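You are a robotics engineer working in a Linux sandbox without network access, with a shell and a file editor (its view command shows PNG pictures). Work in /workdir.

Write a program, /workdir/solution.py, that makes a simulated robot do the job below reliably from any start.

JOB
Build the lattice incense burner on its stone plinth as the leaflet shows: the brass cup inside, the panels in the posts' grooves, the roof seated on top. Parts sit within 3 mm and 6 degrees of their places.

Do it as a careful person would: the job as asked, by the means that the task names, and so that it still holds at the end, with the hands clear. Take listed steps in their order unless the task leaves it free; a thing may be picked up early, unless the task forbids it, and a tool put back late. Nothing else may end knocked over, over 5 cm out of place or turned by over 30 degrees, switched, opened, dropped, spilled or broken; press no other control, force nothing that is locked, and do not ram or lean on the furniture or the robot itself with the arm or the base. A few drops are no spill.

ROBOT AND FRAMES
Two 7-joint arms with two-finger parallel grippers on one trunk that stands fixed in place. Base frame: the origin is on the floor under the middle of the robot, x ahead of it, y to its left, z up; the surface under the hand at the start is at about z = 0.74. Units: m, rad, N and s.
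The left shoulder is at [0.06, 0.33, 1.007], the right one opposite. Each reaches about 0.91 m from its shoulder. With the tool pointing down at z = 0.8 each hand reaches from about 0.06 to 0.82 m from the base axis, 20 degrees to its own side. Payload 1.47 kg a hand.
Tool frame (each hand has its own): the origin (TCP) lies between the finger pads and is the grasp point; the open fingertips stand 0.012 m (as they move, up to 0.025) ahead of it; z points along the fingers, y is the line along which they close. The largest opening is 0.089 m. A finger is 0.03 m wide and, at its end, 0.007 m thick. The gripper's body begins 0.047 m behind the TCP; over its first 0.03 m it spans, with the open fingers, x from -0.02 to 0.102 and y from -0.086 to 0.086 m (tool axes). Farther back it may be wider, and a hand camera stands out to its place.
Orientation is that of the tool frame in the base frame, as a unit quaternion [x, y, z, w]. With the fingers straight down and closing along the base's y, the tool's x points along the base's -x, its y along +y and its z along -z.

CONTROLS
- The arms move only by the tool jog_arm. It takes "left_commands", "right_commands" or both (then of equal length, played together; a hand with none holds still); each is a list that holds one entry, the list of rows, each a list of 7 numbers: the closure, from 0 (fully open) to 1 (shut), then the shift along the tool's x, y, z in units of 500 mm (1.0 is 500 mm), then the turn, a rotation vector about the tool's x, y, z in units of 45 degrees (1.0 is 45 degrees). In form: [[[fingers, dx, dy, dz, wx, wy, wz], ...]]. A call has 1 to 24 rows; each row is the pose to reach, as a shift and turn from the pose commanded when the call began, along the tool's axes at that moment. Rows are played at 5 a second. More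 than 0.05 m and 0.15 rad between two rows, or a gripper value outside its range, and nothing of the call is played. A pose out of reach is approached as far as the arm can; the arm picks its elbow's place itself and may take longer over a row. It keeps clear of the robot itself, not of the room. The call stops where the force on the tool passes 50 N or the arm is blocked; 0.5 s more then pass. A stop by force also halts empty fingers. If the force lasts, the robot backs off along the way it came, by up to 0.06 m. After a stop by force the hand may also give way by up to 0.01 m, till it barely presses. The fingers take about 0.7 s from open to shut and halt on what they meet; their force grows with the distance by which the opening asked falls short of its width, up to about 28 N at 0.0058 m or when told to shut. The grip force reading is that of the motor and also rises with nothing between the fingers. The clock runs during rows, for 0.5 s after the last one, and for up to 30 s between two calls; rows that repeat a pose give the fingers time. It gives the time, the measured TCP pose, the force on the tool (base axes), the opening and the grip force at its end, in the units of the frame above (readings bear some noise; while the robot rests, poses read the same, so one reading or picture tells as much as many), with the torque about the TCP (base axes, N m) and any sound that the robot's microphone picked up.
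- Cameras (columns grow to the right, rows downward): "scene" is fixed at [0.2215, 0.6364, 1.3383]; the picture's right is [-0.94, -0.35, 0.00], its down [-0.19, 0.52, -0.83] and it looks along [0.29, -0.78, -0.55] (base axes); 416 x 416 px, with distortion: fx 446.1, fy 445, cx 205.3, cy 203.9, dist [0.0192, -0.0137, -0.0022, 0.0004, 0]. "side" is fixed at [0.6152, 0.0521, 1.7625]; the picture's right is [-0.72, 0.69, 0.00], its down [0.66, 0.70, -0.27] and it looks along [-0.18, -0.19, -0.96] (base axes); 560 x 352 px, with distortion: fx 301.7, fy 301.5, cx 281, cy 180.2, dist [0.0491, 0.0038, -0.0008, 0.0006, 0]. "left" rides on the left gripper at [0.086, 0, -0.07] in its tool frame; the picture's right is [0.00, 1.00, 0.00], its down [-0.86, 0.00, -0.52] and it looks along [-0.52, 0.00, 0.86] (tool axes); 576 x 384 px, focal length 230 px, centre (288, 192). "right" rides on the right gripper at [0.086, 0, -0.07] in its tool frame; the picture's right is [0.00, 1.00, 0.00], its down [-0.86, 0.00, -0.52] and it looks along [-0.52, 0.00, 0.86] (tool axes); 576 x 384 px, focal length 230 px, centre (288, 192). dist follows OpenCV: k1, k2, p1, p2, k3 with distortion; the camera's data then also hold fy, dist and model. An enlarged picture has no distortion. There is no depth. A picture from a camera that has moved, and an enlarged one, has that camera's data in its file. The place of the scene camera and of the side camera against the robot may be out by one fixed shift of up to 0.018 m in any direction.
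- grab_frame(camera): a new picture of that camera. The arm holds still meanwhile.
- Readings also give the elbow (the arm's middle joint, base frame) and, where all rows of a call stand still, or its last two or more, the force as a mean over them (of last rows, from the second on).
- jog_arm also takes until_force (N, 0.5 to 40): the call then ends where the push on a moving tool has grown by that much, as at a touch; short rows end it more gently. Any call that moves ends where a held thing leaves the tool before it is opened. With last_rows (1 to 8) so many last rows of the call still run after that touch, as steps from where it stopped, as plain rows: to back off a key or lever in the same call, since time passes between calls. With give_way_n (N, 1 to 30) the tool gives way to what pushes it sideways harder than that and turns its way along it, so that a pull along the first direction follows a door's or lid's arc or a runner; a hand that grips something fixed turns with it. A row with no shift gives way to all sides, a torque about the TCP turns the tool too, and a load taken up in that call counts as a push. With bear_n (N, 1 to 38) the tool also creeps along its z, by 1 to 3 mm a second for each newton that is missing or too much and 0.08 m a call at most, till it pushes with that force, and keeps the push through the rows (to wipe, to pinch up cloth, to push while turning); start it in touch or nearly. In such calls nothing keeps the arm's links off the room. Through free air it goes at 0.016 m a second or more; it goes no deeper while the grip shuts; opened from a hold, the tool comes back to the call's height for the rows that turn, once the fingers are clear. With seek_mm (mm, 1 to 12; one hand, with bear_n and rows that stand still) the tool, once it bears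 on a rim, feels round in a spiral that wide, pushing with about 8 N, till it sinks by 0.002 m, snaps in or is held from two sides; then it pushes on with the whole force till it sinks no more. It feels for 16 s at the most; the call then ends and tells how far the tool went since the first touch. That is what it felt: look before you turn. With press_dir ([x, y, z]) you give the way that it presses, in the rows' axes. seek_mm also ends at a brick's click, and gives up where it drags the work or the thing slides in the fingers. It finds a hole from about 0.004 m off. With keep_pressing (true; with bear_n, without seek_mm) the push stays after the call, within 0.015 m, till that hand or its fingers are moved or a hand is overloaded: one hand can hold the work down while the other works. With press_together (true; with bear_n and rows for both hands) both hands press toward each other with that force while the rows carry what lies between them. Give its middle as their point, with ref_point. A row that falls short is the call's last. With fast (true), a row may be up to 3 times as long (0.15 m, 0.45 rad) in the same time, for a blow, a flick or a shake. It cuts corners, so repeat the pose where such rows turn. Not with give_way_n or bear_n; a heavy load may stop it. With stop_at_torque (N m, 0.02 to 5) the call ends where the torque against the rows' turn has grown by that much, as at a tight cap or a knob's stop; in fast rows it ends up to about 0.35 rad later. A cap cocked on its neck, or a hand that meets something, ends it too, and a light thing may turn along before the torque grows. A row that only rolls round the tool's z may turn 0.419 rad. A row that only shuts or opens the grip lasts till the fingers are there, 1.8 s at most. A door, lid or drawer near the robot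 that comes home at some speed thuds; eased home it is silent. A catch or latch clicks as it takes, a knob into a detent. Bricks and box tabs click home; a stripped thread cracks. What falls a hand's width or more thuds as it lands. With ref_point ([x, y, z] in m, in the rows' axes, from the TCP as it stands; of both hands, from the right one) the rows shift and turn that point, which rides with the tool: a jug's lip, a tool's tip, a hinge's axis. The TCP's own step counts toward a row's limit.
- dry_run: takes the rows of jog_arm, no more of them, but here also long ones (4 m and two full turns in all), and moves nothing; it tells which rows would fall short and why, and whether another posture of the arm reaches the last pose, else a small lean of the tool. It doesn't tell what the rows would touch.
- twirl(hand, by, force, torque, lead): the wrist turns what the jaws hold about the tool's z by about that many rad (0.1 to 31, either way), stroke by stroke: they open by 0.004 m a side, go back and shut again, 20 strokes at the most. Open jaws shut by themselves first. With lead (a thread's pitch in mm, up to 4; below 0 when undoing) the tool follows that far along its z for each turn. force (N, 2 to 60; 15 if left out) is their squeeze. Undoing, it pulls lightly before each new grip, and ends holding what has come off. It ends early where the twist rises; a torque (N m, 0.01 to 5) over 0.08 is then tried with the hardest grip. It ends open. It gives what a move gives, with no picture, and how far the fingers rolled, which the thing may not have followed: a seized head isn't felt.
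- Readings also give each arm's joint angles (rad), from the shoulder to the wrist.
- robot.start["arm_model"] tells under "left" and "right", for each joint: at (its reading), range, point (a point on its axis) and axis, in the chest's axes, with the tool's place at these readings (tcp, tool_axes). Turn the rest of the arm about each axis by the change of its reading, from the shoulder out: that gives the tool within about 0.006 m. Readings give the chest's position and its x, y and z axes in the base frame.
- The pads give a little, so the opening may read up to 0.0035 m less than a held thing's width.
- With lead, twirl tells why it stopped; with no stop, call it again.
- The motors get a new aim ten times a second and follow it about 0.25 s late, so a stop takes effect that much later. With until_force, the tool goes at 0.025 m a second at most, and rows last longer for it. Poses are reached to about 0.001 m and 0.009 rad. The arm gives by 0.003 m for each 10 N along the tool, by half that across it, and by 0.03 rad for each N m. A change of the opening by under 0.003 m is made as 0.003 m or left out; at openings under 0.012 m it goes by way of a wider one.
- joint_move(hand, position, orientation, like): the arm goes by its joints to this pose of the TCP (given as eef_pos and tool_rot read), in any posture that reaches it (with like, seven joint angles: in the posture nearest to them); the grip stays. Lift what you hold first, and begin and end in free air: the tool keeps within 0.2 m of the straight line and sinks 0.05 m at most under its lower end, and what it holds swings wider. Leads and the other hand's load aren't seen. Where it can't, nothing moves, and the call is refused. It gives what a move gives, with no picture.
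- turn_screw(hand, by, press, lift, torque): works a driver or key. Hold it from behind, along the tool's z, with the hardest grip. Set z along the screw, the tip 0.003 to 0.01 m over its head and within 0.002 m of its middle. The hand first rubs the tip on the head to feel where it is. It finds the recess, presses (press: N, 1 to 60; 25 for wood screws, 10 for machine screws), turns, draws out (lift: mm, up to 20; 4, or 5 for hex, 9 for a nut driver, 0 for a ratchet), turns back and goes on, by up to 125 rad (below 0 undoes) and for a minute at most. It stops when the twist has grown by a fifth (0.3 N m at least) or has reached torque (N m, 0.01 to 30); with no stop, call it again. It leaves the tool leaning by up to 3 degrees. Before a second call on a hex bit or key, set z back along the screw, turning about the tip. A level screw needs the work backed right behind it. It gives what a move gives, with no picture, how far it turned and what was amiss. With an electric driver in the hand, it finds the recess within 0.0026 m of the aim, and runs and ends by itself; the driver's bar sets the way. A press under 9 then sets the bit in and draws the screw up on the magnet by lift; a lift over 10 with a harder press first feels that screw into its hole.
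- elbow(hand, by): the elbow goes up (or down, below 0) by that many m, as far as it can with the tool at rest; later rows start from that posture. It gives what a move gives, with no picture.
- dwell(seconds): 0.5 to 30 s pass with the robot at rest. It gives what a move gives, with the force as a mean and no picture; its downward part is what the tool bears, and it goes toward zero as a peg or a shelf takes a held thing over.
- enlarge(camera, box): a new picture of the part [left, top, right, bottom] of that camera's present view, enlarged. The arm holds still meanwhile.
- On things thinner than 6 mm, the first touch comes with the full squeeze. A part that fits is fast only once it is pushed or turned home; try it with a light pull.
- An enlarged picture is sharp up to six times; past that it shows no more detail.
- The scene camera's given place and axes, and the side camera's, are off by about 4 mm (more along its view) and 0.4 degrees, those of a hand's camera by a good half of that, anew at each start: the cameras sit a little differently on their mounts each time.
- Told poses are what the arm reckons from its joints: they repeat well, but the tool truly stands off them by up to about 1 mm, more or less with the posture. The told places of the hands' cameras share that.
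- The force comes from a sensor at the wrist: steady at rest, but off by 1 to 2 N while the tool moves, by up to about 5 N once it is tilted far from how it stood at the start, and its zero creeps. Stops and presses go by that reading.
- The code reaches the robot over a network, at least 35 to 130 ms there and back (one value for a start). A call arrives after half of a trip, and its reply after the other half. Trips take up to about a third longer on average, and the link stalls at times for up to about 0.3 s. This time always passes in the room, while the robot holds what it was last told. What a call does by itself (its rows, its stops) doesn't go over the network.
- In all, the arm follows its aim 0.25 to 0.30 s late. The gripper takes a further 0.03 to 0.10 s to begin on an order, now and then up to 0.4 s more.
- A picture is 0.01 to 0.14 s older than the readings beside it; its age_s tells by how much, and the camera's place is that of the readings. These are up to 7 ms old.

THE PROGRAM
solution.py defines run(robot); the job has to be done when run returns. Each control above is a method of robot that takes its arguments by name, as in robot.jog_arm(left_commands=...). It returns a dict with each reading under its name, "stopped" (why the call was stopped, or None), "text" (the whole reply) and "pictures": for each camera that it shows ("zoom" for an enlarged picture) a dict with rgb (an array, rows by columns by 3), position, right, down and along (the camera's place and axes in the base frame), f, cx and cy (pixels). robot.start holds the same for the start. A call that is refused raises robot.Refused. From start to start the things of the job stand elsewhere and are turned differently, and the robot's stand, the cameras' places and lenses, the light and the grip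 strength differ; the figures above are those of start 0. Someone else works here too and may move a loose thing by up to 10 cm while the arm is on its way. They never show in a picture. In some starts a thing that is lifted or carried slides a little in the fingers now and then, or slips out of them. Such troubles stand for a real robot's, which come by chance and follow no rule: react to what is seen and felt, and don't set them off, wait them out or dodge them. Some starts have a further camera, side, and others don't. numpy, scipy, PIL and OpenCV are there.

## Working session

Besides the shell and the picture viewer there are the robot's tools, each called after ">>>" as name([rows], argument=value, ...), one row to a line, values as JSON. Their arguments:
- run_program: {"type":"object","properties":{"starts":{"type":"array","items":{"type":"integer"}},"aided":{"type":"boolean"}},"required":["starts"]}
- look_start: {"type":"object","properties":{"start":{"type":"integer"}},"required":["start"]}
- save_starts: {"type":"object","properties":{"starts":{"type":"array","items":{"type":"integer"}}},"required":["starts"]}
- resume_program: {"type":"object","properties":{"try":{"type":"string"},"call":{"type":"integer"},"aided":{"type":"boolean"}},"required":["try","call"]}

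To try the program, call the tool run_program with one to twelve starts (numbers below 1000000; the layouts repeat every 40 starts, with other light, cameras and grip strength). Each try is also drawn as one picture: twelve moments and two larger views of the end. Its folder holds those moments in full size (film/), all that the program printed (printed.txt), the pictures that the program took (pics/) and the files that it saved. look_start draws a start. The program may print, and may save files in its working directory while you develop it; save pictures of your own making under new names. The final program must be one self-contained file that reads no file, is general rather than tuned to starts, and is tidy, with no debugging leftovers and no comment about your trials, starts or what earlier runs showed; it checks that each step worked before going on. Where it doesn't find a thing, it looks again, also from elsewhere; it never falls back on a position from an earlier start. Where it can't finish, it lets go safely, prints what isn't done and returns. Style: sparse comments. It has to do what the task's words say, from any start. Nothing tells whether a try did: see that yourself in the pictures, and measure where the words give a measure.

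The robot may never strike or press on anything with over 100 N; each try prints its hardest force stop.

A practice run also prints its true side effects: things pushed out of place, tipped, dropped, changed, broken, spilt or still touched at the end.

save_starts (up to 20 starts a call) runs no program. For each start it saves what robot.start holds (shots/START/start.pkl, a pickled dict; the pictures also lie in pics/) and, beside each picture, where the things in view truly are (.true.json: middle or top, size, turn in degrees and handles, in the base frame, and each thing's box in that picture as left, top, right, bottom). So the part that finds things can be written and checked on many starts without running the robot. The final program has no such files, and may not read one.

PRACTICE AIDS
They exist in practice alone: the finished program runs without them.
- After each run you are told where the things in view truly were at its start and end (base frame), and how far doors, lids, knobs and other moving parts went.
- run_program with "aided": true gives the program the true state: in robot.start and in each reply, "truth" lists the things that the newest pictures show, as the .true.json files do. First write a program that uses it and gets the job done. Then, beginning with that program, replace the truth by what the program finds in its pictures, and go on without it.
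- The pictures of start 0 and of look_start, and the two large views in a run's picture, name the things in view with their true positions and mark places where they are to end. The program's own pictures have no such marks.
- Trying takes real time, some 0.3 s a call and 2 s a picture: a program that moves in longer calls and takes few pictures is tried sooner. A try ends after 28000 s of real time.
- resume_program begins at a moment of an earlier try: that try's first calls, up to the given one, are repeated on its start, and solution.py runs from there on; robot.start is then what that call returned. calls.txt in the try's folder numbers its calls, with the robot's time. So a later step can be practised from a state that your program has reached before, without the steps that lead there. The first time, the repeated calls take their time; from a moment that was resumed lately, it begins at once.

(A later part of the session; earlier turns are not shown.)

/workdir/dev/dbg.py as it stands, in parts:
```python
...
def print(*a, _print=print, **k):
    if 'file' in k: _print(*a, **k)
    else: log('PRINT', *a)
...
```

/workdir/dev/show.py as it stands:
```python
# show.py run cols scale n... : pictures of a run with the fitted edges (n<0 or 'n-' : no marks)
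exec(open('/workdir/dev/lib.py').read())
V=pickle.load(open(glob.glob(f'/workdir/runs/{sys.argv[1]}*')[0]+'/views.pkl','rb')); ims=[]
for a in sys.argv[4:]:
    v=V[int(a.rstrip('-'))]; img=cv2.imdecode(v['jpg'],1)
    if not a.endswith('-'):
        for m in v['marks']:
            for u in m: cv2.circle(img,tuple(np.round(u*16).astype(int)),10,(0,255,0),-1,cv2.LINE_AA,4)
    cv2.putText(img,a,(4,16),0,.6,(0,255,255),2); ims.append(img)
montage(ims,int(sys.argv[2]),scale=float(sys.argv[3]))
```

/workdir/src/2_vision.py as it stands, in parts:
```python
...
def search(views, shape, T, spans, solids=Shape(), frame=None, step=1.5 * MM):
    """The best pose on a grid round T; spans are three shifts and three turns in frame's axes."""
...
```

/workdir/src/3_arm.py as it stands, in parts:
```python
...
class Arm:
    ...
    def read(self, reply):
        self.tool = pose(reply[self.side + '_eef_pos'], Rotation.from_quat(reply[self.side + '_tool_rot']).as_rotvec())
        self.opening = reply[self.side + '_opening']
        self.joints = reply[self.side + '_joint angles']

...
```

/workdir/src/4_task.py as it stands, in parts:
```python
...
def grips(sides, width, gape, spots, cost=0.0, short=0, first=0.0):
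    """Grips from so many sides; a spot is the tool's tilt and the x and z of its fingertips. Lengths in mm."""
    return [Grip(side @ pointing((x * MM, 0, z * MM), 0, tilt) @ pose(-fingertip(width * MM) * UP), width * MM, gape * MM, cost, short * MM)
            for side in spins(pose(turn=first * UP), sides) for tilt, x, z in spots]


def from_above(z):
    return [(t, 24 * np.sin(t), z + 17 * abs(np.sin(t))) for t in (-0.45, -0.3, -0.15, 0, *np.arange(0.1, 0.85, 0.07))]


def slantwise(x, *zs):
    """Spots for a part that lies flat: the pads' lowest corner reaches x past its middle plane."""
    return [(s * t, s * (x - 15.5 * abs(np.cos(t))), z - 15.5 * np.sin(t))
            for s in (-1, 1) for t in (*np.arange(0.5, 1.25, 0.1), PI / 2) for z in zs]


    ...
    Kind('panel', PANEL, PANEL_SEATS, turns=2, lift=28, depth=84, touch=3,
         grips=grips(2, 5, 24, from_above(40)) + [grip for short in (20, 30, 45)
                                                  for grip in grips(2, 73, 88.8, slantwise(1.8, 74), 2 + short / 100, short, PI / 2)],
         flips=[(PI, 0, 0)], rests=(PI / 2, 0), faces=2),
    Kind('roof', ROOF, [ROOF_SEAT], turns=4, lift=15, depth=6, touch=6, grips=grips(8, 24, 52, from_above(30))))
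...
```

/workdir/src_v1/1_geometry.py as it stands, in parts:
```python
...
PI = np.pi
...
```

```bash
        """From where this hand watches the burner, slantwise to both of its sides."""
        heading = arm.sign * np.radians(115)
        return pointing(apply(upright(self.plinth.T[:3, 3], heading), (0.31, 0, 0.26)), heading, -0.5)

    def side_views(self, arm, *subjects):
        """Pictures by the other hand, with its camera's place corrected so that the burner fits them."""
        other = self.other(arm)
        if norm(other.aim - self.lookout(other)) > 0.03:
            if not self.clear_of(self.lookout(other), arm.aim) or not other.can_follow([self.lookout(other)]):
                return []
            self.go(other, self.lookout(other), OPEN)
        views = [other.look(points) for points in (self.loaded(self.plinth).at(self.plinth.T).points, *subjects)]
        for view in views:
            view.hand += (hand(arm.opening) + HOUSING).at(arm.tool)
        T = self.fit_burner(views[:1], 3 * MM)
        if T is None:
            return []
        for view in views:
            view.camera = self.plinth.T @ inv(T) @ view.camera
        return views

    def sight(self, arm):
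        """Measures the burner and the held part against each other."""
        held = self.part.shape.at(arm.tool @ self.held).points
        views = [arm.look(held), arm.look(self.loaded(self.plinth).at(self.plinth.T).points, 0.005)]
        T = self.fit_burner(views)
        if T is not None:
            self.shift(self.plinth, T)
        from_side = self.side_views(arm, held)
        if T is None and not from_side:
            raise Trouble('the plinth is not where it was')
        self.measure_held(arm, views[:1] + from_side[1:])

    def mouth(self, goal):
        """The seat in the world, moved to where the tops of the posts round it stand."""
        T = self.plinth.T @ goal
        near = [part for part in self.members(self.plinth) if part.kind is post and norm(part.T[:2, 3] - T[:2, 3]) < 0.07]
        if self.part.kind not in (panel, roof) or not near:
            return T
        meant = np.array([apply(self.plinth.T @ part.seat, (0, 0, 0.102))[:2] @ [1, 1j] for part in near])
        tops = np.array([apply(part.T, (0, 0, 0.102))[:2] @ [1, 1j] for part in near])
        shift, turn = (tops - meant).mean(), np.angle(((tops - tops.mean()) * (meant - meant.mean()).conj()).sum())
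        return pose((shift.real, shift.imag, 0)) @ T @ upright((0, 0, 0), turn)

    def put(self, arm, goal):
        """Lowers the held part into its seat by touch; where it catches, it is lifted and aimed anew."""
        kind, short = self.part.kind, self.grip.short

        def tool(height, nudge=(0, 0)):
            return raised(self.mouth(goal) @ pose((*nudge, 0)), height) @ inv(self.held)

        def height():
            return (arm.tool @ self.held)[2, 3] - self.mouth(goal)[2, 3]

        def lower(to, step, force):
            return height() > to and arm.move(raised(arm.aim, to - height()), step, force)

        self.travel(arm, arm.within_reach(tool(kind.depth + 0.028)))
        self.sight(arm)
        for nudge in np.array([(0, 0), (0, 0), (1, 0), (-1, 0), (0, 1), (0, -1), (0, 0)]) * MM:
            arm.move(tool(kind.depth + 0.006), 0.01)
            self.sight(arm)
            arm.move(tool(kind.depth + 0.003, nudge), 0.01)
            lower(max(kind.depth - 0.008, -0.003), 0.001, kind.touch)
            if height() < kind.depth - 0.003:
                lower(short + 0.005, 0.003, 8)
                lower(short - 0.003, 0.001, 7)
                if height() > short + 1.5 * MM:
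                    lower(short - 0.002, 0.001, 14)
            self.sight(arm)
            if height() < short + 2 * MM:
                return
            arm.move(raised(arm.aim, kind.depth + 0.006 - height()), 0.01)
        raise Trouble(f'the {kind.name} did not go in')

    def release(self, arm):
        self.part.T, self.held = arm.tool @ self.held, None
        arm.grip(self.grip.gape)
        arm.move(arm.within_reach(raised(arm.aim, 0.05)), 0.02)

    def set_down(self, arm):
        """Lowers the held part until it meets something, and lets go."""
        height = self.part.shape.at(arm.tool @ self.held).hull()[:, 2].min() - TABLE
        arm.move(raised(arm.aim, -height - 0.006), 0.002, touch=4)
        self.release(arm)

    def install(self, part, seat):
        kind = part.kind
        plan = self.first_feasible(self.seatings(part, seat), kind.depth)
        if plan is None:
            return self.move_aside(part)
        goal = inv(self.plinth.T) @ plan.goal
        if self.take(part, plan):
            self.put(plan.arm, goal)
            self.release(plan.arm)
            part.seat, part.base = seat, self.plinth
            self.inspect(plan.arm)

    def move_aside(self, part):
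        """Sets a part that can't be seated from where it lies on a free place, upright if possible."""
        for rests in part.kind.rests:
            plan = self.first_feasible(self.plans(part, part.kind.spare, self.places(part, rests), 0.02), 0.02)
            if plan is not None:
                if self.take(part, plan):
                    self.travel(plan.arm, plan.arm.within_reach(raised(plan.goal, 0.026) @ inv(self.held)))
                    self.set_down(plan.arm)
                    part.T = self.settled(part, part.T)
                return
        raise Trouble(f'the {part.name} can not be gripped where it lies')

    def let_go(self):
        """Empties the hand after trouble: what it still holds goes on a free place, else on what is below."""
        arm = self.arm
        if self.held is None:
            return
        arm.play([arm.aim] * 4)
        if arm.opening < MM:
            self.held = None
            return
        tools = [T @ inv(self.held) for rests in self.part.kind.rests for T in self.places(self.part, rests)]
        try:
            for T in sorted(tools, key=arm.strain)[:40]:
                if arm.strain(T, 0.04) < np.inf and self.room(raised(T, 0.04), self.grip.gape, self.obstacles()) > 0.02:
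                    self.travel(arm, raised(T, 0.04))
                    break
        finally:
            self.set_down(arm)

    def build(self):
        self.survey()
        for arm in self.arms[::-1]:
            self.measure_plinth(arm)
        unread = [part for part in self.parts if part.kind is post]
        while len(self.members(self.plinth)) < len(self.parts):
            kind = next(kind for kind in KINDS if any(p.kind is kind and p.base is not self.plinth for p in self.parts))
            part, seat = (unread.pop(0), None) if unread else self.choose(kind)
            try:
                if seat is None:
                    self.read_grooves(part)
                    continue
                part.tries += 1
                self.install(part, seat)
            except Trouble:
                self.let_go()
                if part.tries >= 7:
                    raise
                self.seek(part)
            if part.tries >= 8 and part.base is not self.plinth:
                raise Trouble(f'the {part.name} could not be seated')


def run(robot):
    builder = Builder(robot)
    try:
        builder.build()
    except Trouble as trouble:
        missing = [part.name for part in builder.parts if part.base is not builder.plinth]
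        print(f'Not finished: {trouble}. Not in place: {", ".join(missing) or "any part"}.')
    for arm in builder.arms:
        try:
            builder.park(arm)
        except Trouble as trouble:
            print(f'The {arm.side} hand could not be parked: {trouble}.')
EOF
cat > dev/dbg.py <<'EOF'


# ================= development only
import sys as _sys, time as _time, pickle as _pickle, traceback as _tb
DROPS = {}      # kind name -> how many of them to drop
SALT = 0
STOP_AFTER = None
np.set_printoptions(precision=2, suppress=True, linewidth=200)
_LOG = open('log.txt', 'w'); _N = dict(call=0, pic=0, fit=0, depth=0)
def log(*a): print('%4d' % _N['call'], ' ' * _N['depth'] + ' '.join(str(x) for x in a), file=_LOG); _LOG.flush()
def _p(T): return '(%.1f %.1f %.1f|%.1f %.1f)' % (*(T[:3, 3] * 1e3), np.degrees(yaw_of(T)), np.degrees(lean_of(T)))
_names = {id(v): k for k, v in dict(POST=POST, PANEL=PANEL, CUP=CUP, ROOF=ROOF, PLINTH=PLINTH).items()}
_fit = fit
def fit(views, shape, T, sigmas, solids=Shape(), frame=None):
    R, q = _fit(views, shape, T, sigmas, solids, frame)
    who = _sys._getframe(1).f_code.co_name
    if who in ('<genexpr>', '<listcomp>'): who = _sys._getframe(2).f_code.co_name
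    if who not in ('best_of', 'fitted'):
        F = T if frame is None else frame; d = inv(F) @ R @ inv(T) @ F
        log('fit', who, _names.get(id(shape), '?'), 'pic', [v.n for v in views], 'q %.2f' % q, _p(R), 'd', np.r_[d[:3, 3], turn_of(d)] * 1e3)
        _mark(views, shape, R, solids)
    return R, q
def _mark(views, shape, R, solids):
    for v, P, _t in visible(views, shape, R, solids): v.marks.append(v.project(apply(R, P)))
_vinit = View.__init__; _views = []; _cases = []
def _init(self, picture, mount, opening):
    _vinit(self, picture, mount, opening); self.n = _N['pic']; _N['pic'] += 1; self.marks = []
    _views.append(dict(n=self.n, jpg=cv2.imencode('.jpg', picture['rgb'][:, :, ::-1], [1, 97])[1], pic={k: v for k, v in picture.items() if k != 'rgb'}, mount=mount, opening=opening, marks=self.marks, call=_N['call']))
View.__init__ = _init
def _trace(cls, name, show=lambda *a: ''):
    f = getattr(cls, name)
    def g(self, *a, **k):
        log('>', name, show(self, *a)); _N['depth'] += 1
        try: return f(self, *a, **k)
        except Trouble as e: log('! TROUBLE', e); raise
        finally: _N['depth'] -= 1
    setattr(cls, name, g)
_put = Builder.put
def _dropping_put(self, arm, goal):
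    name = self.part.name
    if DROPS.get(name, 0) > 0 and self.part.tries == 1 and _N['rng'].random() < (1 if name in ('cup', 'roof') else DROPS[name] / (4 - sum(p.kind is self.part.kind for p in self.members(self.plinth)))):
        DROPS[name] -= 1; f = _N['rng'].uniform(0.1, 1.0); a = arm.aim[:2, 3]; b = (self.plinth.T @ goal @ inv(self.held))[:2, 3]
        play = arm.play
        def dropping(poses, **o):
            past = [k for k, T in enumerate(poses) if (T[:2, 3] - a) @ (b - a) / norm(b - a) ** 2 >= f]
            if not past: return play(poses, **o)
            del arm.play
            poses = (poses + poses[-1:] * 3)[:past[0] + 3]
            if len(poses) > 24: play(poses[:-24]); poses = poses[-24:]
            c = arm.commands(poses)
            for row in c[arm.side + '_commands'][0][-3:]: row[0] = max(0, 1 - (self.grip.width + .008) / OPEN)
            r = arm.call('jog_arm', **c); arm.read(r); arm.aim = arm.tool
            log('INJECTED DROP', name, '%.2f' % f, _p(arm.tool @ self.held)); raise Trouble('injected')
        arm.play = dropping
    return _put(self, arm, goal)
Builder.put = _dropping_put
for _n in ('sight', 'survey', 'seek', 'read_grooves', 'measure_plinth', 'inspect', 'release', 'let_go', 'set_down', 'move_aside', 'park', 'look_round', 'install', 'drag'):
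    if hasattr(Builder, _n): _trace(Builder, _n, lambda s, *a: ' '.join(str(np.round(x.joints, 1)) for x in s.arms))
def _tilt(T): return np.arctan2(T[2, 0], -T[2, 2])
_trace(Builder, 'take', lambda s, part, p: '%s %s %s tilt %.2f slope %.2f twist %.2f stretch %.3f cost %.1f -> %s tilt %.2f' % (p.arm.side, part.name, _p(p.source), _tilt(p.source @ p.grip.T), (p.source @ p.grip.T)[2, 1], p.arm.twist(p.source @ p.grip.T), p.arm.stretch(p.source @ p.grip.T), p.grip.cost, _p(p.goal), _tilt(p.goal @ p.grip.T)))
_trace(Builder, 'put', lambda s, arm, goal, *a: '%s twist %.2f stretch %.3f' % (_p(s.plinth.T @ goal), arm.twist(s.plinth.T @ goal @ inv(s.held)), arm.stretch(raised(s.plinth.T @ goal @ inv(s.held), s.part.kind.depth))))
_best = Builder.best_of
def _b(self, views, shape, *a, **k):
    T, q = _best(self, views, shape, *a, **k); log('best_of', _names.get(id(shape), '?'), 'q %.2f' % q, None if T is None else _p(T), [v.n for v in views]); return T, q
Builder.best_of = _b
def _truth(name, mid):
    c = [t for t in _N.get('truth', []) if name in t['name']]
    if not c: return ''
    t = min(c, key=lambda t: norm(t['centre'] - mid))
    return 'truth minus believed %s yaw %.0f tilt %d' % ((t['centre'] - mid) * 1e3, t['yaw'], t['tilt'])
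_spots = Builder.spots
def _s(self, views, part):
    _cases.append(dict(name=part.name, views=[v.n for v in views], things=[(t.name, t.T) for t in self.known(part)], first=[(t.name, t.T) for t in self.at_first[1]], area=self.area, guess=part.T, spots=[], call=_N['call']))
    for s in _spots(self, views, part):
        log('SPOT', s * 1e3, _truth(part.name, s)); yield s
Builder.spots = _s
_fp = find_pose
def find_pose(views, shape, clue, spot, solids, guesses):
    t0 = _time.process_time(); r = _fp(views, shape, clue, spot, solids, guesses); _mark(views, shape, r[0], solids)
    _cases[-1]['spots'].append(dict(spot=spot, views=[v.n for v in views], found=r, truth=_N.get('truth')))
    log('POSE', _cases[-1]['name'], [v.n for v in views], _p(r[0]), 'q %.2f filled %.2f' % r[1:], _truth(_cases[-1]['name'], apply(r[0], shape.middle())), '%.0fs' % (_time.process_time() - t0)); return r
find_pose.__name__ = 'fitted'
_play = Arm.play
def _pl(self, poses, **o):
    r = _play(self, poses, **o)
    e = inv(poses[-1]) @ self.tool
    if r or o or norm(e[:3, 3]) > .002 or norm(turn_of(e)) > .02:
        log('move', self.side, o, 'to', _p(poses[-1]), 'err', (self.tool[:3, 3] - poses[-1][:3, 3]) * 1e3, '%.0f mrad' % (norm(turn_of(e)) * 1e3), 'open %.1f' % (self.opening * 1e3), np.round(self.joints, 1) if norm(e[:3, 3]) > .01 and not o else '', (r or '')[:110].replace('the force on the tool changed by as much as was asked', 'TOUCH').split('; the comm')[0])
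    return r
Arm.play = _pl
class _Robot:
    def __init__(s, r): s.r, s.start, s.Refused = r, r.start, r.Refused
    def __getattr__(s, n):
        def f(**k):
            _N['call'] += 1; rep = getattr(s.r, n)(**k)
            if n == 'dry_run':
                if 'short' in rep['text']: log('DRY', rep['text'][:200].replace('\n', ' '))
                return rep
            if n == 'joint_move': log('JOINT_MOVE', k['hand'], np.array(rep[k['hand'] + '_joint angles']))
            for l in rep['text'].split('\n'):
                if l and not l.startswith(('left', 'right', 'chest', 'time', 'truth', 'stopped')) and n == 'jog_arm': log('TEXT', l[:200])
            if rep.get('truth'):
                _N['truth'] = rep['truth']
                if _B and _B[0].held is not None and n == 'enlarge' and k['camera'] == _B[0].arm.side and _sys._getframe(3).f_code.co_name == 'sight':
                    b = _B[0]; T = b.arm.tool @ b.held; s_ = _truth(b.part.name, apply(T, b.part.kind.middle))
                    if s_ != _N.get('tag'): log('TRUTH', b.part.name, s_, _p(T))
                    _N['tag'] = s_
            return rep
        return f
_loc = Builder.locate
def _l(self, arm, part, *a, **k):
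    try: _loc(self, arm, part, *a, **k)
    finally: log('LOCATE', part.name, _truth(part.name, part.middle()), _p(part.T))
Builder.locate = _l
_chk = Builder.check_seat
def _c(self, views, part):
    r = _chk(self, views, part); log('SEAT', part.name, r, 'fault %.2f' % self.fault(part), _truth(part.name, part.middle())); return r
Builder.check_seat = _c
_choose = Builder.choose
def _ch(self, kind):
    if STOP_AFTER and KINDS.index(kind) > [k.name for k in KINDS].index(STOP_AFTER): raise Trouble('dev stop')
    return _choose(self, kind)
Builder.choose = _ch
_run = run; _binit = Builder.__init__; _B = []
def _bi(self, robot): _binit(self, robot); _B.append(self)
Builder.__init__ = _bi
def print(*a, _print=print, **k):
    if 'file' in k: _print(*a, **k)
    else: log('PRINT', *a)
def run(robot):
    t0 = _time.process_time(); _N['rng'] = np.random.default_rng(SALT + int(robot.start['pictures']['scene']['rgb'][::7, ::7].sum()))
    try: _run(_Robot(robot))
    except Exception: log(_tb.format_exc())
    for p in _B[0].parts: log('end', p.name, _p(p.T), p.base is _B[0].plinth and 'fault %.2f' % _B[0].fault(p), 'tries', p.tries)
    log('cpu %.0f' % (_time.process_time() - t0))
    _pickle.dump(_views, open('views.pkl', 'wb')); _pickle.dump(_cases, open('cases.pkl', 'wb'))
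EOF
cat > dev/build.sh <<'EOF'
#!/bin/sh
# build.sh final | build.sh ['DROPS = {...}; SALT = 1; STOP_AFTER = "post"']
cd /workdir
if [ "$1" = final ]; then cat src/*.py > solution.py; else cat src/*.py dev/dbg.py > solution.py; echo "$1" >> solution.py; fi
python -c "import ast;ast.parse(open('solution.py').read())"
EOF
cat > dev/t3.py <<'EOF'
exec(open('/workdir/dev/lib.py').read())
sys.path.insert(0,'dev'); from layouts import layout
class Fake: pass
def make(s):
    r=Fake(); r.start=pickle.load(open(f'shots/{s}/start.pkl','rb')); B=Builder(r)
    C,posts,panels,c,ro=layout(s); B.plinth=Thing('plinth',PLINTH,upright((*C,.74)))
    for k,L in zip(KINDS,([c],posts,panels,[ro])):
        B.parts+=[Thing(k.name,k.shape,upright((*t['centre'][:2],t['foot_top_z'][0]),np.radians(t['yaw'])),k) for t in L]
    B.things=[B.plinth]+B.parts+[Thing('leaflet',LEAFLET,upright((C[0]+.117,C[1],.74)))]
    return B
if __name__=='__main__':
  for s in range(40):
    B=make(s); out=[]; t0=time.time()
    for k in KINDS:
        for _ in k.seats:
            if not any(p.kind is k and p.base is None for p in B.parts): out.append('?'); continue
            p,seat=B.choose(k)
            c,pl=next(B.seatings(p,seat),(9,None))
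            out.append('XXXXX' if pl is None else '%s%.2f%s'%(pl.arm.side[0],np.arctan2(pl.grip.T[2,0],-pl.grip.T[2,2]),'E' if pl.grip.short else ''))
            p.seat=seat; p.T=B.plinth.T@seat; p.base=B.plinth
    if any(o=='XXXXX' or 'E' in o or not -.01<float(o[1:] or 0)<.35 for o in out): print(s,' '.join(out),'%.1f'%(time.time()-t0))
EOF
python dev/t3.py
```

```text
Counter({0.74: 113})
0 r0.10 l0.10 l0.10 l0.10 l0.10 r0.50E r0.50E r0.10 r0.10 l0.10 4.3
1 r0.10 l0.10 l0.10 l0.10 l0.10 r0.50E r0.50E l0.10 l0.10 l0.10 4.1
2 r0.10 l0.10 l0.10 l0.10 l0.10 r0.50E r0.50E r0.50E r0.10 l0.10 4.5
3 r0.10 l0.10 l0.10 l0.10 l0.10 r0.50E r0.10 r0.50E r0.10 l0.10 4.2
4 r0.10 l0.10 l0.10 l0.10 l0.10 r0.50E r0.50E r0.10 r0.10 l0.10 3.6
5 r0.10 l0.10 l0.31 l0.10 l0.10 r0.50E r0.50E r0.50E r0.10 l0.10 3.4
6 r0.10 l0.10 l0.10 l0.10 l0.10 r0.50E r0.50E r0.50E r0.10 l0.10 4.8
7 l0.10 l0.10 l0.24 l0.10 l0.10 r0.50E r0.50E r0.10 r0.10 l0.10 3.2
8 l0.10 l0.10 l0.10 l0.10 l0.10 l0.50E r0.24 l0.50E l0.10 l0.10 2.9
9 r0.10 l0.10 l0.10 l0.10 l0.10 r0.50E r0.50E r0.10 r0.10 l0.10 3.6
10 r0.10 l0.10 l0.10 l0.10 l0.10 r0.50E r0.50E r0.10 r0.10 l0.10 3.6
11 r0.10 l0.10 l0.24 l0.10 l0.10 r0.50E r0.50E r0.10 r0.10 l0.10 3.3
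12 l0.10 l0.10 l0.10 l0.10 l0.10 r0.50E r0.50E r0.10 l0.10 l0.10 3.9
13 l0.10 l0.10 l0.10 l0.10 l0.10 l0.50E l0.10 l0.50E l0.10 l0.10 3.4
14 l0.10 l0.10 l0.10 l0.10 l0.10 l0.50E r0.50E l0.10 l0.10 l0.10 3.4
15 l0.10 l0.10 l0.10 l0.10 l0.10 r0.50E r0.50E r0.10 l0.24 l0.10 3.1
16 l0.10 l0.10 l0.10 l0.10 l0.10 l0.50E l0.50E l0.10 l0.17 l0.10 3.4
17 r0.10 l0.10 l0.10 l0.10 l0.10 r0.50E r0.50E r0.50E r0.10 l0.10 4.1
18 l0.10 l0.10 l0.10 l0.10 l0.10 l0.50E r0.10 l0.50E l0.10 l0.10 3.7
19 l0.10 l0.17 l0.17 l0.10 l0.10 r0.50E r0.17 r0.50E l0.17 l0.10 3.0
20 r0.17 l0.17 l0.17 l0.10 l0.10 l0.50E r0.50E r0.10 l0.10 l0.10 2.8
21 r0.10 l0.10 l0.10 l0.10 l0.10 r0.50E r0.50E r0.10 r0.10 l0.10 3.1
22 l0.10 l0.10 l0.10 l0.10 l0.10 r0.50E r0.50E r0.10 l0.17 l0.10 2.9
23 r0.10 l0.10 l0.10 l0.10 l0.10 r0.50E r0.50E r0.10 r0.10 l0.10 4.1
24 r0.10 l0.10 l0.10 l0.10 l0.10 r0.50E r0.50E r0.10 r0.10 l0.10 3.8
25 r0.10 l0.10 l0.10 l0.10 l0.10 r0.50E r0.50E r0.10 l0.10 l0.10 3.5
26 l0.10 l0.24 l0.31 l0.10 l0.10 r0.50E r0.10 r0.50E l0.17 l0.10 3.0
27 l0.10 l0.10 l0.10 l0.10 l0.10 l0.50E r0.50E r0.10 l0.10 l0.10 3.5
28 l0.10 l0.10 l0.10 l0.10 l0.10 l0.50E r0.10 l0.50E l0.10 l0.10 3.9
29 l0.10 l0.10 l0.17 l0.10 l0.17 l0.50E r0.17 r0.50E r0.38 l0.10 2.6
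30 l0.17 l0.10 l0.10 l0.10 l0.10 l0.50E l0.10 l0.50E l0.10 l0.10 3.3
31 l0.10 l0.10 l0.10 l0.10 l0.10 r0.50E r0.50E r0.10 r0.17 l0.10 3.5
32 r0.10 l0.10 l0.10 l0.10 l0.10 l0.50E r0.50E l0.50E r0.17 l0.10 3.4
33 r0.31 l0.10 l0.10 l0.10 l0.10 r0.50E r0.10 r0.50E r0.10 l0.10 4.9
34 l0.10 l0.17 l0.17 l0.10 l0.10 l0.50E r0.50E r0.10 l0.10 l0.10 3.3
35 r0.10 l0.10 l0.10 l0.10 l0.10 r0.50E r0.50E r0.50E r0.10 l0.10 4.0
36 l0.10 l0.10 l0.10 l0.10 l0.10 l0.50E r0.10 r0.50E l0.10 l0.10 3.9
37 r0.10 l0.10 r0.10 l0.10 l0.10 r0.50E r0.10 r0.50E r0.10 l0.10 3.8
38 r0.10 l0.10 l0.10 l0.10 l0.10 r0.50E r0.50E r0.50E r0.10 l0.10 4.3
39 l0.10 l0.10 l0.10 l0.10 l0.10 r0.50E r0.50E r0.10 l0.10 l0.10 3.6
```

```bash
cd /workdir; python - <<'EOF'
s=open('src/4_task.py').read()
s=s.replace('''         grips=grips(2, 5, 24, from_above(40)) + [grip for short in (20, 30, 45)
                                                  for grip in grips(2, 73, 88.8, slantwise(1.8, 74), 2 + short / 100, short, PI / 2)],
''','''         grips=grips(2, 5, 22, from_above(38)) + grips(2, 5, 22, from_above(46), 0.1)
         + [grip for short in (20, 30, 45) for grip in grips(2, 73, 88.8, slantwise(1.8, 74), 2 + short / 100, short, PI / 2)],
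''')
open('src/4_task.py','w').write(s)
EOF
python dev/t3.py; dev/build.sh 'DROPS.update(cup=1, post=1, panel=1, roof=1)'
```

```text
8 l0.10 l0.10 l0.10 l0.10 l0.10 l0.24 r0.24 r0.31 r0.52 l0.10 3.1
16 l0.10 l0.10 l0.10 l0.10 l0.10 l0.10 r0.45 l0.10 l0.17 l0.10 3.2
19 l0.10 l0.17 l0.17 l0.10 l0.10 l0.38 r0.17 r0.10 l0.17 l0.10 2.8
20 r0.17 l0.17 l0.17 l0.10 l0.10 l0.38 r0.17 r0.10 l0.10 l0.10 2.8
26 l0.10 l0.24 l0.31 l0.10 l0.10 l0.52 r0.17 r0.10 r0.24 l0.10 2.9
29 l0.10 l0.10 l0.17 l0.10 l0.17 l0.38 r0.17 r0.10 r0.38 l0.10 2.7
34 l0.10 l0.17 l0.17 l0.10 l0.10 l0.38 r0.17 r0.10 l0.10 l0.10 2.9
```

>>> run_program(starts=[17,18,22,23], aided=true)

```text
start 17: the program ran to its end; ended at 1290 s after 863 calls; force stops 0; side effects: none; picture: runs/022_start17/film.png
truly, at the start (base frame, m): brass ash cup middle [0.479, -0.254, 0.752], turned 157.0 degrees; grooved post middle [0.606, 0.308, 0.797], turned -86.0 degrees; grooved post middle [0.61, 0.243, 0.797], turned 4.0 degrees; grooved post middle [0.614, 0.179, 0.797], turned -86.0 degrees; grooved post middle [0.618, 0.114, 0.797], turned -176.0 degrees; lattice panel middle [0.577, -0.22, 0.787], turned 13.0 degrees; lattice panel middle [0.587, -0.263, 0.787], turned 13.0 degrees; lattice panel middle [0.597, -0.306, 0.787], turned 13.0 degrees; lattice panel middle [0.606, -0.349, 0.787], turned 13.0 degrees; stepped roof middle [0.48, 0.139, 0.769], turned 156.0 degrees; panel holder middle [0.592, -0.285, 0.753], turned -77.0 degrees; stone plinth middle [0.54, -0.04, 0.754], turned -90.0 degrees; post holder middle [0.612, 0.211, 0.75], turned -86.0 degrees; leaflet middle [0.788, -0.02, 0.873], turned -90.0 degrees
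truly, at the end (base frame, m): brass ash cup middle [0.541, -0.04, 0.774], turned 136.0 degrees; grooved post middle [0.582, 0.002, 0.801], turned 178.0 degrees; grooved post middle [0.498, -0.082, 0.801], turned 0.0 degrees; grooved post middle [0.498, 0.002, 0.801], turned -90.0 degrees; grooved post middle [0.582, -0.082, 0.801], turned 90.0 degrees; lattice panel middle [0.54, -0.082, 0.809], turned 179.0 degrees; lattice panel middle [0.582, -0.04, 0.809], turned 90.0 degrees; lattice panel middle [0.498, -0.04, 0.809], turned 90.0 degrees; lattice panel middle [0.54, 0.002, 0.809], turned 1.0 degrees; stepped roof middle [0.541, 0.154, 0.765], turned 176.0 degrees; swivel cover middle [0.5, 0.58, 0.746], turned -87.0 degrees; black thumb nut middle [0.41, 0.56, 0.752], turned -90.0 degrees; brass collar middle [0.41, 0.65, 0.744], turned -90.0 degrees; dark tier middle [0.6, 0.58, 0.751], turned -93.0 degrees; bottom tier middle [0.55, 0.78, 0.793], turned -90.0 degrees; carousel disc middle [0.527, -0.84, 0.765], turned -70.0 degrees

start 18: the program ran to its end; ended at 350 s after 244 calls; force stops 0; side effects: none; picture: runs/022_start18/film.png
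truly, at the start (base frame, m): brass ash cup middle [0.495, 0.077, 0.752], turned 15.0 degrees; grooved post middle [0.674, 0.45, 0.797], turned -98.0 degrees; grooved post middle [0.666, 0.386, 0.797], turned -8.0 degrees; grooved post middle [0.657, 0.321, 0.797], turned -98.0 degrees; grooved post middle [0.648, 0.257, 0.797], turned 172.0 degrees; lattice panel middle [0.589, -0.086, 0.787], turned 11.0 degrees; lattice panel middle [0.597, -0.129, 0.787], turned 11.0 degrees; lattice panel middle [0.606, -0.173, 0.787], turned 11.0 degrees; lattice panel middle [0.614, -0.216, 0.787], turned 11.0 degrees; stepped roof middle [0.537, 0.371, 0.769], turned -82.0 degrees; panel holder middle [0.601, -0.151, 0.753], turned -79.0 degrees; black thumb nut middle [0.51, 0.71, 0.752], turned -90.0 degrees; stone plinth middle [0.64, 0.11, 0.754], turned -90.0 degrees; brass collar middle [0.51, 0.8, 0.744], turned -90.0 degrees; swivel cover middle [0.6, 0.73, 0.746], turned -87.0 degrees
truly, at the end (base frame, m): brass ash cup middle [0.64, 0.11, 0.774], turned 13.0 degrees; grooved post middle [0.682, 0.152, 0.801], turned -180.0 degrees; grooved post middle [0.666, 0.386, 0.797], turned -8.0 degrees; grooved post middle [0.657, 0.321, 0.797], turned -98.0 degrees; grooved post middle [0.623, 0.188, 0.776], turned -90.0 degrees; lattice panel middle [0.589, -0.086, 0.787], turned 11.0 degrees; lattice panel middle [0.597, -0.129, 0.787], turned 11.0 degrees; lattice panel middle [0.606, -0.173, 0.787], turned 11.0 degrees; lattice panel middle [0.614, -0.216, 0.787], turned 11.0 degrees; stepped roof middle [0.537, 0.371, 0.769], turned -82.0 degrees; carousel disc middle [0.627, -0.69, 0.765], turned -70.0 degrees; swivel cover middle [0.6, 0.73, 0.746], turned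 -87.0 degrees; dark tier middle [0.7, 0.73, 0.751], turned -93.0 degrees

start 22: the program ran to its end; ended at 673 s after 399 calls; force stops 0; side effects: none; picture: runs/022_start22/film.png
truly, at the start (base frame, m): brass ash cup middle [0.527, -0.101, 0.752], turned -163.0 degrees; grooved post middle [0.701, 0.489, 0.797], turned -94.0 degrees; grooved post middle [0.697, 0.424, 0.797], turned -4.0 degrees; grooved post middle [0.692, 0.359, 0.797], turned -94.0 degrees; grooved post middle [0.687, 0.294, 0.797], turned 176.0 degrees; lattice panel middle [0.695, -0.06, 0.787], turned 1.0 degrees; lattice panel middle [0.696, -0.104, 0.787], turned 1.0 degrees; lattice panel middle [0.696, -0.148, 0.787], turned 1.0 degrees; lattice panel middle [0.697, -0.192, 0.787], turned 1.0 degrees; stepped roof middle [0.58, 0.394, 0.769], turned -178.0 degrees; black thumb nut middle [0.51, 0.71, 0.752], turned -90.0 degrees; carousel disc middle [0.627, -0.69, 0.765], turned -70.0 degrees; brass collar middle [0.51, 0.8, 0.744], turned -90.0 degrees; swivel cover middle [0.6, 0.73, 0.746], turned -87.0 degrees; carousel foot middle [0.617, -0.94, 0.786], turned -90.0 degrees
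truly, at the end (base frame, m): brass ash cup middle [0.641, 0.11, 0.774], turned -109.0 degrees; grooved post middle [0.682, 0.152, 0.801], turned 180.0 degrees; grooved post middle [0.697, 0.424, 0.797], turned -4.0 degrees; grooved post middle [0.692, 0.359, 0.797], turned -94.0 degrees; grooved post middle [0.691, 0.015, 0.75], turned 77.0 degrees; lattice panel middle [0.695, -0.06, 0.787], turned 1.0 degrees; lattice panel middle [0.696, -0.104, 0.787], turned 1.0 degrees; lattice panel middle [0.696, -0.148, 0.787], turned 1.0 degrees; lattice panel middle [0.697, -0.192, 0.787], turned 1.0 degrees; stepped roof middle [0.58, 0.394, 0.769], turned -178.0 degrees; black thumb nut middle [0.51, 0.71, 0.752], turned -90.0 degrees; carousel disc middle [0.627, -0.69, 0.765], turned -70.0 degrees; swivel cover middle [0.6, 0.73, 0.746], turned -87.0 degrees; brass collar middle [0.51, 0.8, 0.744], turned -90.0 degrees; dark tier middle [0.7, 0.73, 0.751], turned -93.0 degrees

start 23: the program ran to its end; ended at 1149 s after 765 calls; force stops 0; side effects: none; picture: runs/022_start23/film.png
truly, at the start (base frame, m): brass ash cup middle [0.648, -0.276, 0.752], turned -160.0 degrees; grooved post middle [0.573, 0.316, 0.797], turned -87.0 degrees; grooved post middle [0.577, 0.251, 0.797], turned 3.0 degrees; grooved post middle [0.58, 0.186, 0.797], turned -87.0 degrees; grooved post middle [0.584, 0.121, 0.797], turned -177.0 degrees; lattice panel middle [0.497, -0.181, 0.787], turned -9.0 degrees; lattice panel middle [0.49, -0.224, 0.787], turned -9.0 degrees; lattice panel middle [0.483, -0.268, 0.787], turned -9.0 degrees; lattice panel middle [0.477, -0.311, 0.787], turned -9.0 degrees; stepped roof middle [0.426, 0.147, 0.769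], turned -71.0 degrees; panel holder middle [0.487, -0.246, 0.753], turned -99.0 degrees; stone plinth middle [0.54, -0.04, 0.754], turned -90.0 degrees; post holder middle [0.578, 0.218, 0.75], turned -87.0 degrees; leaflet middle [0.777, 0.001, 0.873], turned -94.0 degrees
truly, at the end (base frame, m): brass ash cup middle [0.54, -0.039, 0.774], turned -153.0 degrees; grooved post middle [0.582, 0.002, 0.801], turned -180.0 degrees; grooved post middle [0.498, -0.082, 0.801], turned -1.0 degrees; grooved post middle [0.498, 0.002, 0.801], turned -90.0 degrees; grooved post middle [0.582, -0.082, 0.801], turned 90.0 degrees; lattice panel middle [0.54, -0.082, 0.809], turned 0.0 degrees; lattice panel middle [0.54, 0.002, 0.809], turned 0.0 degrees; lattice panel middle [0.498, -0.04, 0.809], turned -90.0 degrees; lattice panel middle [0.582, -0.04, 0.809], turned 90.0 degrees; stepped roof middle [0.473, 0.165, 0.765], turned 87.0 degrees; swivel cover middle [0.5, 0.58, 0.746], turned -87.0 degrees; black thumb nut middle [0.41, 0.56, 0.752], turned -90.0 degrees; dark tier middle [0.6, 0.58, 0.751], turned -93.0 degrees; carousel disc middle [0.527, -0.84, 0.765], turned -70.0 degrees; leaflet middle [0.79, 0.78, 0.873], turned -90.0 degrees
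```

```bash
cd /workdir; cat > dev/ev.py <<'EOF'
# recovery story of runs
import sys,glob,re
for d in sorted(sum((glob.glob(f'/workdir/runs/{a}*') for a in sys.argv[1:]),[])):
    print('==',d.split('/')[-1]); last=''; odd=False
    for l in open(d+'/log.txt'):
        l=re.sub(r'\s+',' ',l).strip()
        if 'TROUBLE' in l:
            t=l.split('TROUBLE ')[1]
            if t!=last and t!='injected': print(l[:170])
            last=t; odd=True; continue
        last=''
        if re.search(r'INJECTED|POSE|PRINT|Traceback|Error|SEAT \w+ False',l) or (odd and '> take' in l) or '> drag' in l: print(l.replace('truth minus believed','t-b')[:170])
        if '> inspect' in l: odd=False
EOF
python dev/ev.py 022
```

```text
== 022_start17
46 INJECTED DROP cup 0.89 (540.4 -41.2 835.8|-29.8 0.1)
82 POSE cup [24, 25, 26, 27, 28] (531.8 -68.9 767.7|-72.4 0.8) q 0.90 filled 0.76 t-b [0.23 0.01 0.81] yaw 136 tilt 0 2s
85 > take right cup (531.8 -69.0 767.7|89.6 0.0) tilt 0.10 slope -0.00 twist 0.01 stretch 0.440 cost 0.0 -> (540.3 -40.5 762.5|89.9 0.0) tilt 0.10
136 INJECTED DROP post 0.71 (583.8 27.6 877.8|-172.6 0.1)
173 POSE post [54, 55, 56, 57, 58] (584.9 88.3 842.1|-73.8 179.9) q 0.80 filled 0.72 t-b [-0.05 0.82 -0.07] yaw -164 tilt 0 3s
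178 > take left post (585.1 88.2 740.0|-163.8 0.0) tilt 0.10 slope 0.00 twist 0.71 stretch 0.488 cost 0.0 -> (581.9 2.0 750.4|180.0 0.0) tilt 0.10
339 INJECTED DROP panel 0.47 (581.5 -94.4 883.6|-113.2 0.1)
375 POSE panel [132, 133, 134, 135, 136] (569.0 -175.9 741.9|-1.1 68.2) q 0.82 filled 0.60 t-b [ 0.25 0.37 -0.26] yaw -1 tilt 68 2s
378 > take right panel (569.0 -175.9 742.4|-1.1 68.2) tilt -0.01 slope 0.00 twist -1.98 stretch 0.475 cost 2.2 -> (469.8 -352.7 742.5|90.0 90.0) tilt 0.37
429 > take right panel (470.6 -353.0 742.5|90.0 90.0) tilt -0.00 slope -0.00 twist 0.07 stretch 0.277 cost 2.2 -> (469.8 -352.7 742.5|90.0 90.0) tilt 0.00
431 ! TROUBLE the panel is not where it was
463 POSE panel [147, 148, 149, 150] (425.7 -426.9 741.9|-90.3 90.1) q 0.83 filled 0.46 t-b [-0.16 0.04 0.13] yaw 90 tilt 90 2s
466 > take right panel (508.7 -427.2 742.5|-90.3 90.0) tilt 0.87 slope 0.00 twist 0.25 stretch 0.197 cost 2.2 -> (540.1 -82.4 767.6|0.0 0.0) tilt -0.70
608 SEAT cup False fault 2.06 t-b [-0.46 -0.11 -5.15] yaw 136 tilt 0
628 INJECTED DROP roof 0.57 (539.2 -40.0 884.9|90.0 0.3)
663 POSE roof [226, 227, 228, 229] (518.9 153.9 796.9|-2.2 135.1) q 0.33 filled 0.87 t-b [ 1.47 2.79 -10.99] yaw 176 tilt 142 2s
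678 POSE roof [230, 231, 232, 233, 234] (523.6 154.1 788.2|176.0 142.0) q 0.78 filled 0.88 t-b [-0.73 1.22 0.01] yaw 176 tilt 142 3s
681 ! TROUBLE the roof can not be gripped where it lies
714 POSE roof [242, 243, 244, 245] (523.9 154.5 788.5|175.8 141.8) q 0.84 filled 0.87 t-b [-1.04 0.89 -0.31] yaw 176 tilt 142 2s
717 ! TROUBLE the roof can not be gripped where it lies
750 POSE roof [253, 254, 255, 256] (523.9 154.3 788.2|175.9 141.8) q 0.84 filled 0.87 t-b [-1.03 1.09 -0.01] yaw 176 tilt 142 2s
753 ! TROUBLE the roof can not be gripped where it lies
784 POSE roof [264, 265, 266] (523.7 154.6 787.7|85.8 142.4) q 0.84 filled 0.93 t-b [-0.65 0.76 0.66] yaw 176 tilt 142 2s
787 ! TROUBLE the roof can not be gripped where it lies
820 POSE roof [274, 275, 276, 277] (523.8 154.4 788.3|-94.2 141.8) q 0.83 filled 0.86 t-b [-1.03 0.91 -0.14] yaw 176 tilt 142 2s
823 ! TROUBLE the roof can not be gripped where it lies
854 POSE roof [285, 286, 287] (523.8 154.5 787.4|85.8 142.5) q 0.84 filled 0.92 t-b [-0.74 0.83 1.01] yaw 176 tilt 142 2s
857 ! TROUBLE the roof can not be gripped where it lies
857 PRINT Not finished: the roof can not be gripped where it lies. Not in place: roof.
== 022_start18
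45 INJECTED DROP cup 0.93 (639.6 110.7 795.5|0.1 0.4)
82 POSE cup [24, 25, 26, 27, 28] (617.5 105.4 768.2|24.7 0.3) q 0.85 filled 0.63 t-b [ 0.51 -0.39 0.33] yaw 14 tilt 0 2s
85 > take left cup (617.5 105.4 768.2|61.3 0.0) tilt 0.10 slope -0.00 twist -0.12 stretch 0.502 cost 0.0 -> (639.0 110.4 761.5|60.1 0.0) tilt 0.10
168 INJECTED DROP post 0.17 (661.3 188.5 888.4|142.4 0.2)
205 POSE post [70, 71, 72, 73, 74] (583.2 94.4 711.7|-83.0 70.8) q 0.30 filled 0.00 t-b [11.13 54.91 47.44] yaw -90 tilt 83 3s
220 POSE post [75, 76, 77, 78, 79] (618.3 212.8 680.0|6.6 9.6) q 0.27 filled 0.07 t-b [ 5.35 -33.22 45.68] yaw -90 tilt 83 3s
229 POSE post [80, 81] (665.8 318.1 689.2|86.3 56.1) q 0.85 filled 0.00 t-b [-11.7 -6.87 32.35] yaw -98 tilt 0 1s
238 POSE post [82, 83] (635.8 254.1 694.8|-170.9 30.8) q 0.18 filled 0.15 t-b [ -2. -42.32 37.44] yaw -90 tilt 83 1s
238 ! TROUBLE the post was not found again
238 PRINT Not finished: the post was not found again. Not in place: roof, post, post, post, panel, panel, panel, panel.
== 022_start22
45 INJECTED DROP cup 0.65 (640.1 108.7 796.1|-0.2 0.2)
82 POSE cup [24, 25, 26, 27, 28] (599.3 33.0 752.2|-139.9 47.0) q 0.84 filled 0.92 t-b [ 0.18 -0.63 1.94] yaw -169 tilt 47 2s
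85 > take left cup (599.3 33.0 753.9|93.2 47.0) tilt -0.30 slope 0.00 twist -0.97 stretch 0.600 cost 0.0 -> (640.1 109.8 761.9|150.1 0.0) tilt 0.52
169 INJECTED DROP post 0.68 (682.5 88.7 887.1|97.7 0.3)
206 POSE post [70, 71, 72, 73, 74] (641.7 26.1 748.8|77.4 90.1) q 0.75 filled 0.89 t-b [-0.47 0.07 1.36] yaw 77 tilt 90 3s
208 ! TROUBLE the post can not be gripped where it lies
243 POSE post [82, 83, 84, 85, 86] (641.8 26.3 749.0|77.3 90.1) q 0.77 filled 0.89 t-b [-0.52 -0.04 1.08] yaw 77 tilt 90 3s
245 ! TROUBLE the post can not be gripped where it lies
280 POSE post [94, 95, 96, 97, 98] (641.9 26.0 748.8|77.4 90.0) q 0.75 filled 0.89 t-b [-0.63 0.17 1.24] yaw 77 tilt 90 3s
282 ! TROUBLE the post can not be gripped where it lies
317 POSE post [106, 107, 108, 109, 110] (641.7 26.1 748.6|77.3 90.1) q 0.74 filled 0.90 t-b [-0.47 0.16 1.4 ] yaw 77 tilt 90 3s
319 ! TROUBLE the post can not be gripped where it lies
354 POSE post [118, 119, 120, 121, 122] (641.8 26.0 749.1|77.3 90.1) q 0.74 filled 0.88 t-b [-0.6 0.15 1. ] yaw 77 tilt 90 3s
356 ! TROUBLE the post can not be gripped where it lies
391 POSE post [130, 131, 132, 133, 134] (641.6 25.8 748.3|77.3 90.4) q 0.70 filled 0.88 t-b [-0.37 0.42 2.11] yaw 77 tilt 90 3s
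393 ! TROUBLE the post can not be gripped where it lies
393 PRINT Not finished: the post can not be gripped where it lies. Not in place: roof, post, post, post, panel, panel, panel, panel.
== 022_start23
46 INJECTED DROP cup 0.44 (576.2 -119.4 795.1|20.1 0.2)
82 POSE cup [24, 25, 26, 27, 28] (608.5 -187.6 739.4|-82.5 3.0) q 0.82 filled 0.90 t-b [-0.99 0.27 1.13] yaw -150 tilt 0 2s
85 > take right cup (608.5 -187.6 741.0|-28.2 3.0) tilt 0.13 slope 0.05 twist 0.30 stretch 0.457 cost 0.0 -> (540.5 -39.9 762.7|-30.0 0.0) tilt 0.10
247 INJECTED DROP post 0.50 (509.9 29.8 794.7|-89.4 0.0)
284 POSE post [102, 103, 104, 105, 106] (537.2 90.9 841.9|5.3 180.0) q 0.75 filled 0.64 t-b [0.81 0.09 0.1 ] yaw -84 tilt 0 3s
289 > take left post (537.2 90.9 740.0|-84.7 0.0) tilt 0.10 slope 0.00 twist 0.56 stretch 0.442 cost 0.0 -> (498.2 2.8 750.6|-90.1 0.0) tilt 0.10
415 INJECTED DROP panel 0.49 (494.2 -110.1 883.6|-120.3 0.2)
451 POSE panel [164, 165, 166, 167, 168] (454.2 -144.2 741.4|162.7 46.3) q 0.80 filled 0.52 t-b [-0.04 -0.53 -0.07] yaw -17 tilt 46 2s
454 > take right panel (454.2 -144.2 742.0|162.7 46.3) tilt 0.19 slope 0.00 twist 0.77 stretch 0.354 cost 2.3 -> (498.4 -39.4 769.3|90.0 0.0) tilt 1.00
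525 SEAT cup False fault 2.10 t-b [-1.62 -0.28 -7.22] yaw -153 tilt 0
541 INJECTED DROP roof 0.85 (540.0 -39.4 884.5|0.0 0.1)
576 POSE roof [212, 213, 214, 215] (473.9 183.2 788.0|177.5 141.8) q 0.85 filled 0.83 t-b [-0.2 0.07 0.17] yaw 87 tilt 142 2s
579 ! TROUBLE the roof can not be gripped where it lies
612 POSE roof [223, 224, 225, 226] (474.1 183.1 787.9|177.5 141.8) q 0.85 filled 0.83 t-b [-0.38 0.09 0.24] yaw 87 tilt 142 2s
615 ! TROUBLE the roof can not be gripped where it lies
648 POSE roof [234, 235, 236, 237] (473.9 183.0 787.9|177.4 141.8) q 0.86 filled 0.83 t-b [-0.09 0.23 0.32] yaw 87 tilt 142 2s
651 ! TROUBLE the roof can not be gripped where it lies
684 POSE roof [245, 246, 247, 248] (474.0 183.0 788.1|177.4 142.0) q 0.85 filled 0.83 t-b [-0.18 0.19 0.12] yaw 87 tilt 142 2s
687 ! TROUBLE the roof can not be gripped where it lies
720 POSE roof [256, 257, 258, 259] (473.9 183.1 787.9|177.5 141.8) q 0.86 filled 0.83 t-b [-0.15 0.13 0.32] yaw 87 tilt 142 2s
723 ! TROUBLE the roof can not be gripped where it lies
756 POSE roof [267, 268, 269, 270] (474.1 183.1 788.1|177.4 141.7) q 0.87 filled 0.84 t-b [-0.22 0.16 0.05] yaw 87 tilt 142 2s
759 ! TROUBLE the roof can not be gripped where it lies
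759 PRINT Not finished: the roof can not be gripped where it lies. Not in place: roof.
```

```bash
cd /workdir; grep SPOT runs/022_start18/log.txt; python dev/show.py 022_start18 3 0.7 66 67 70 71 72 73; cp /tmp/m.png /tmp/a.png; python dev/show.py 022_start22 3 0.7 66 70 72; python -c "
import cv2,numpy as np
cv2.imwrite('/tmp/m.png',np.vstack([cv2.imread('/tmp/a.png'),cv2.imread('/tmp/m.png')]))"
```

```text
  66  SPOT [615.82 107.99 785.  ] truth minus believed [ 2.18 -2.99 -5.  ] yaw 14 tilt 0
 189  SPOT [627.82 149.99 779.  ] truth minus believed [-4.82 38.01 -3.  ] yaw -90 tilt 83
 205  SPOT [615.82 209.99 743.  ] truth minus believed [  7.18 -21.99  33.  ] yaw -90 tilt 83
 220  SPOT [681.82 341.99 743.  ] truth minus believed [-20.82  11.01   7.  ] yaw -98 tilt 0
```

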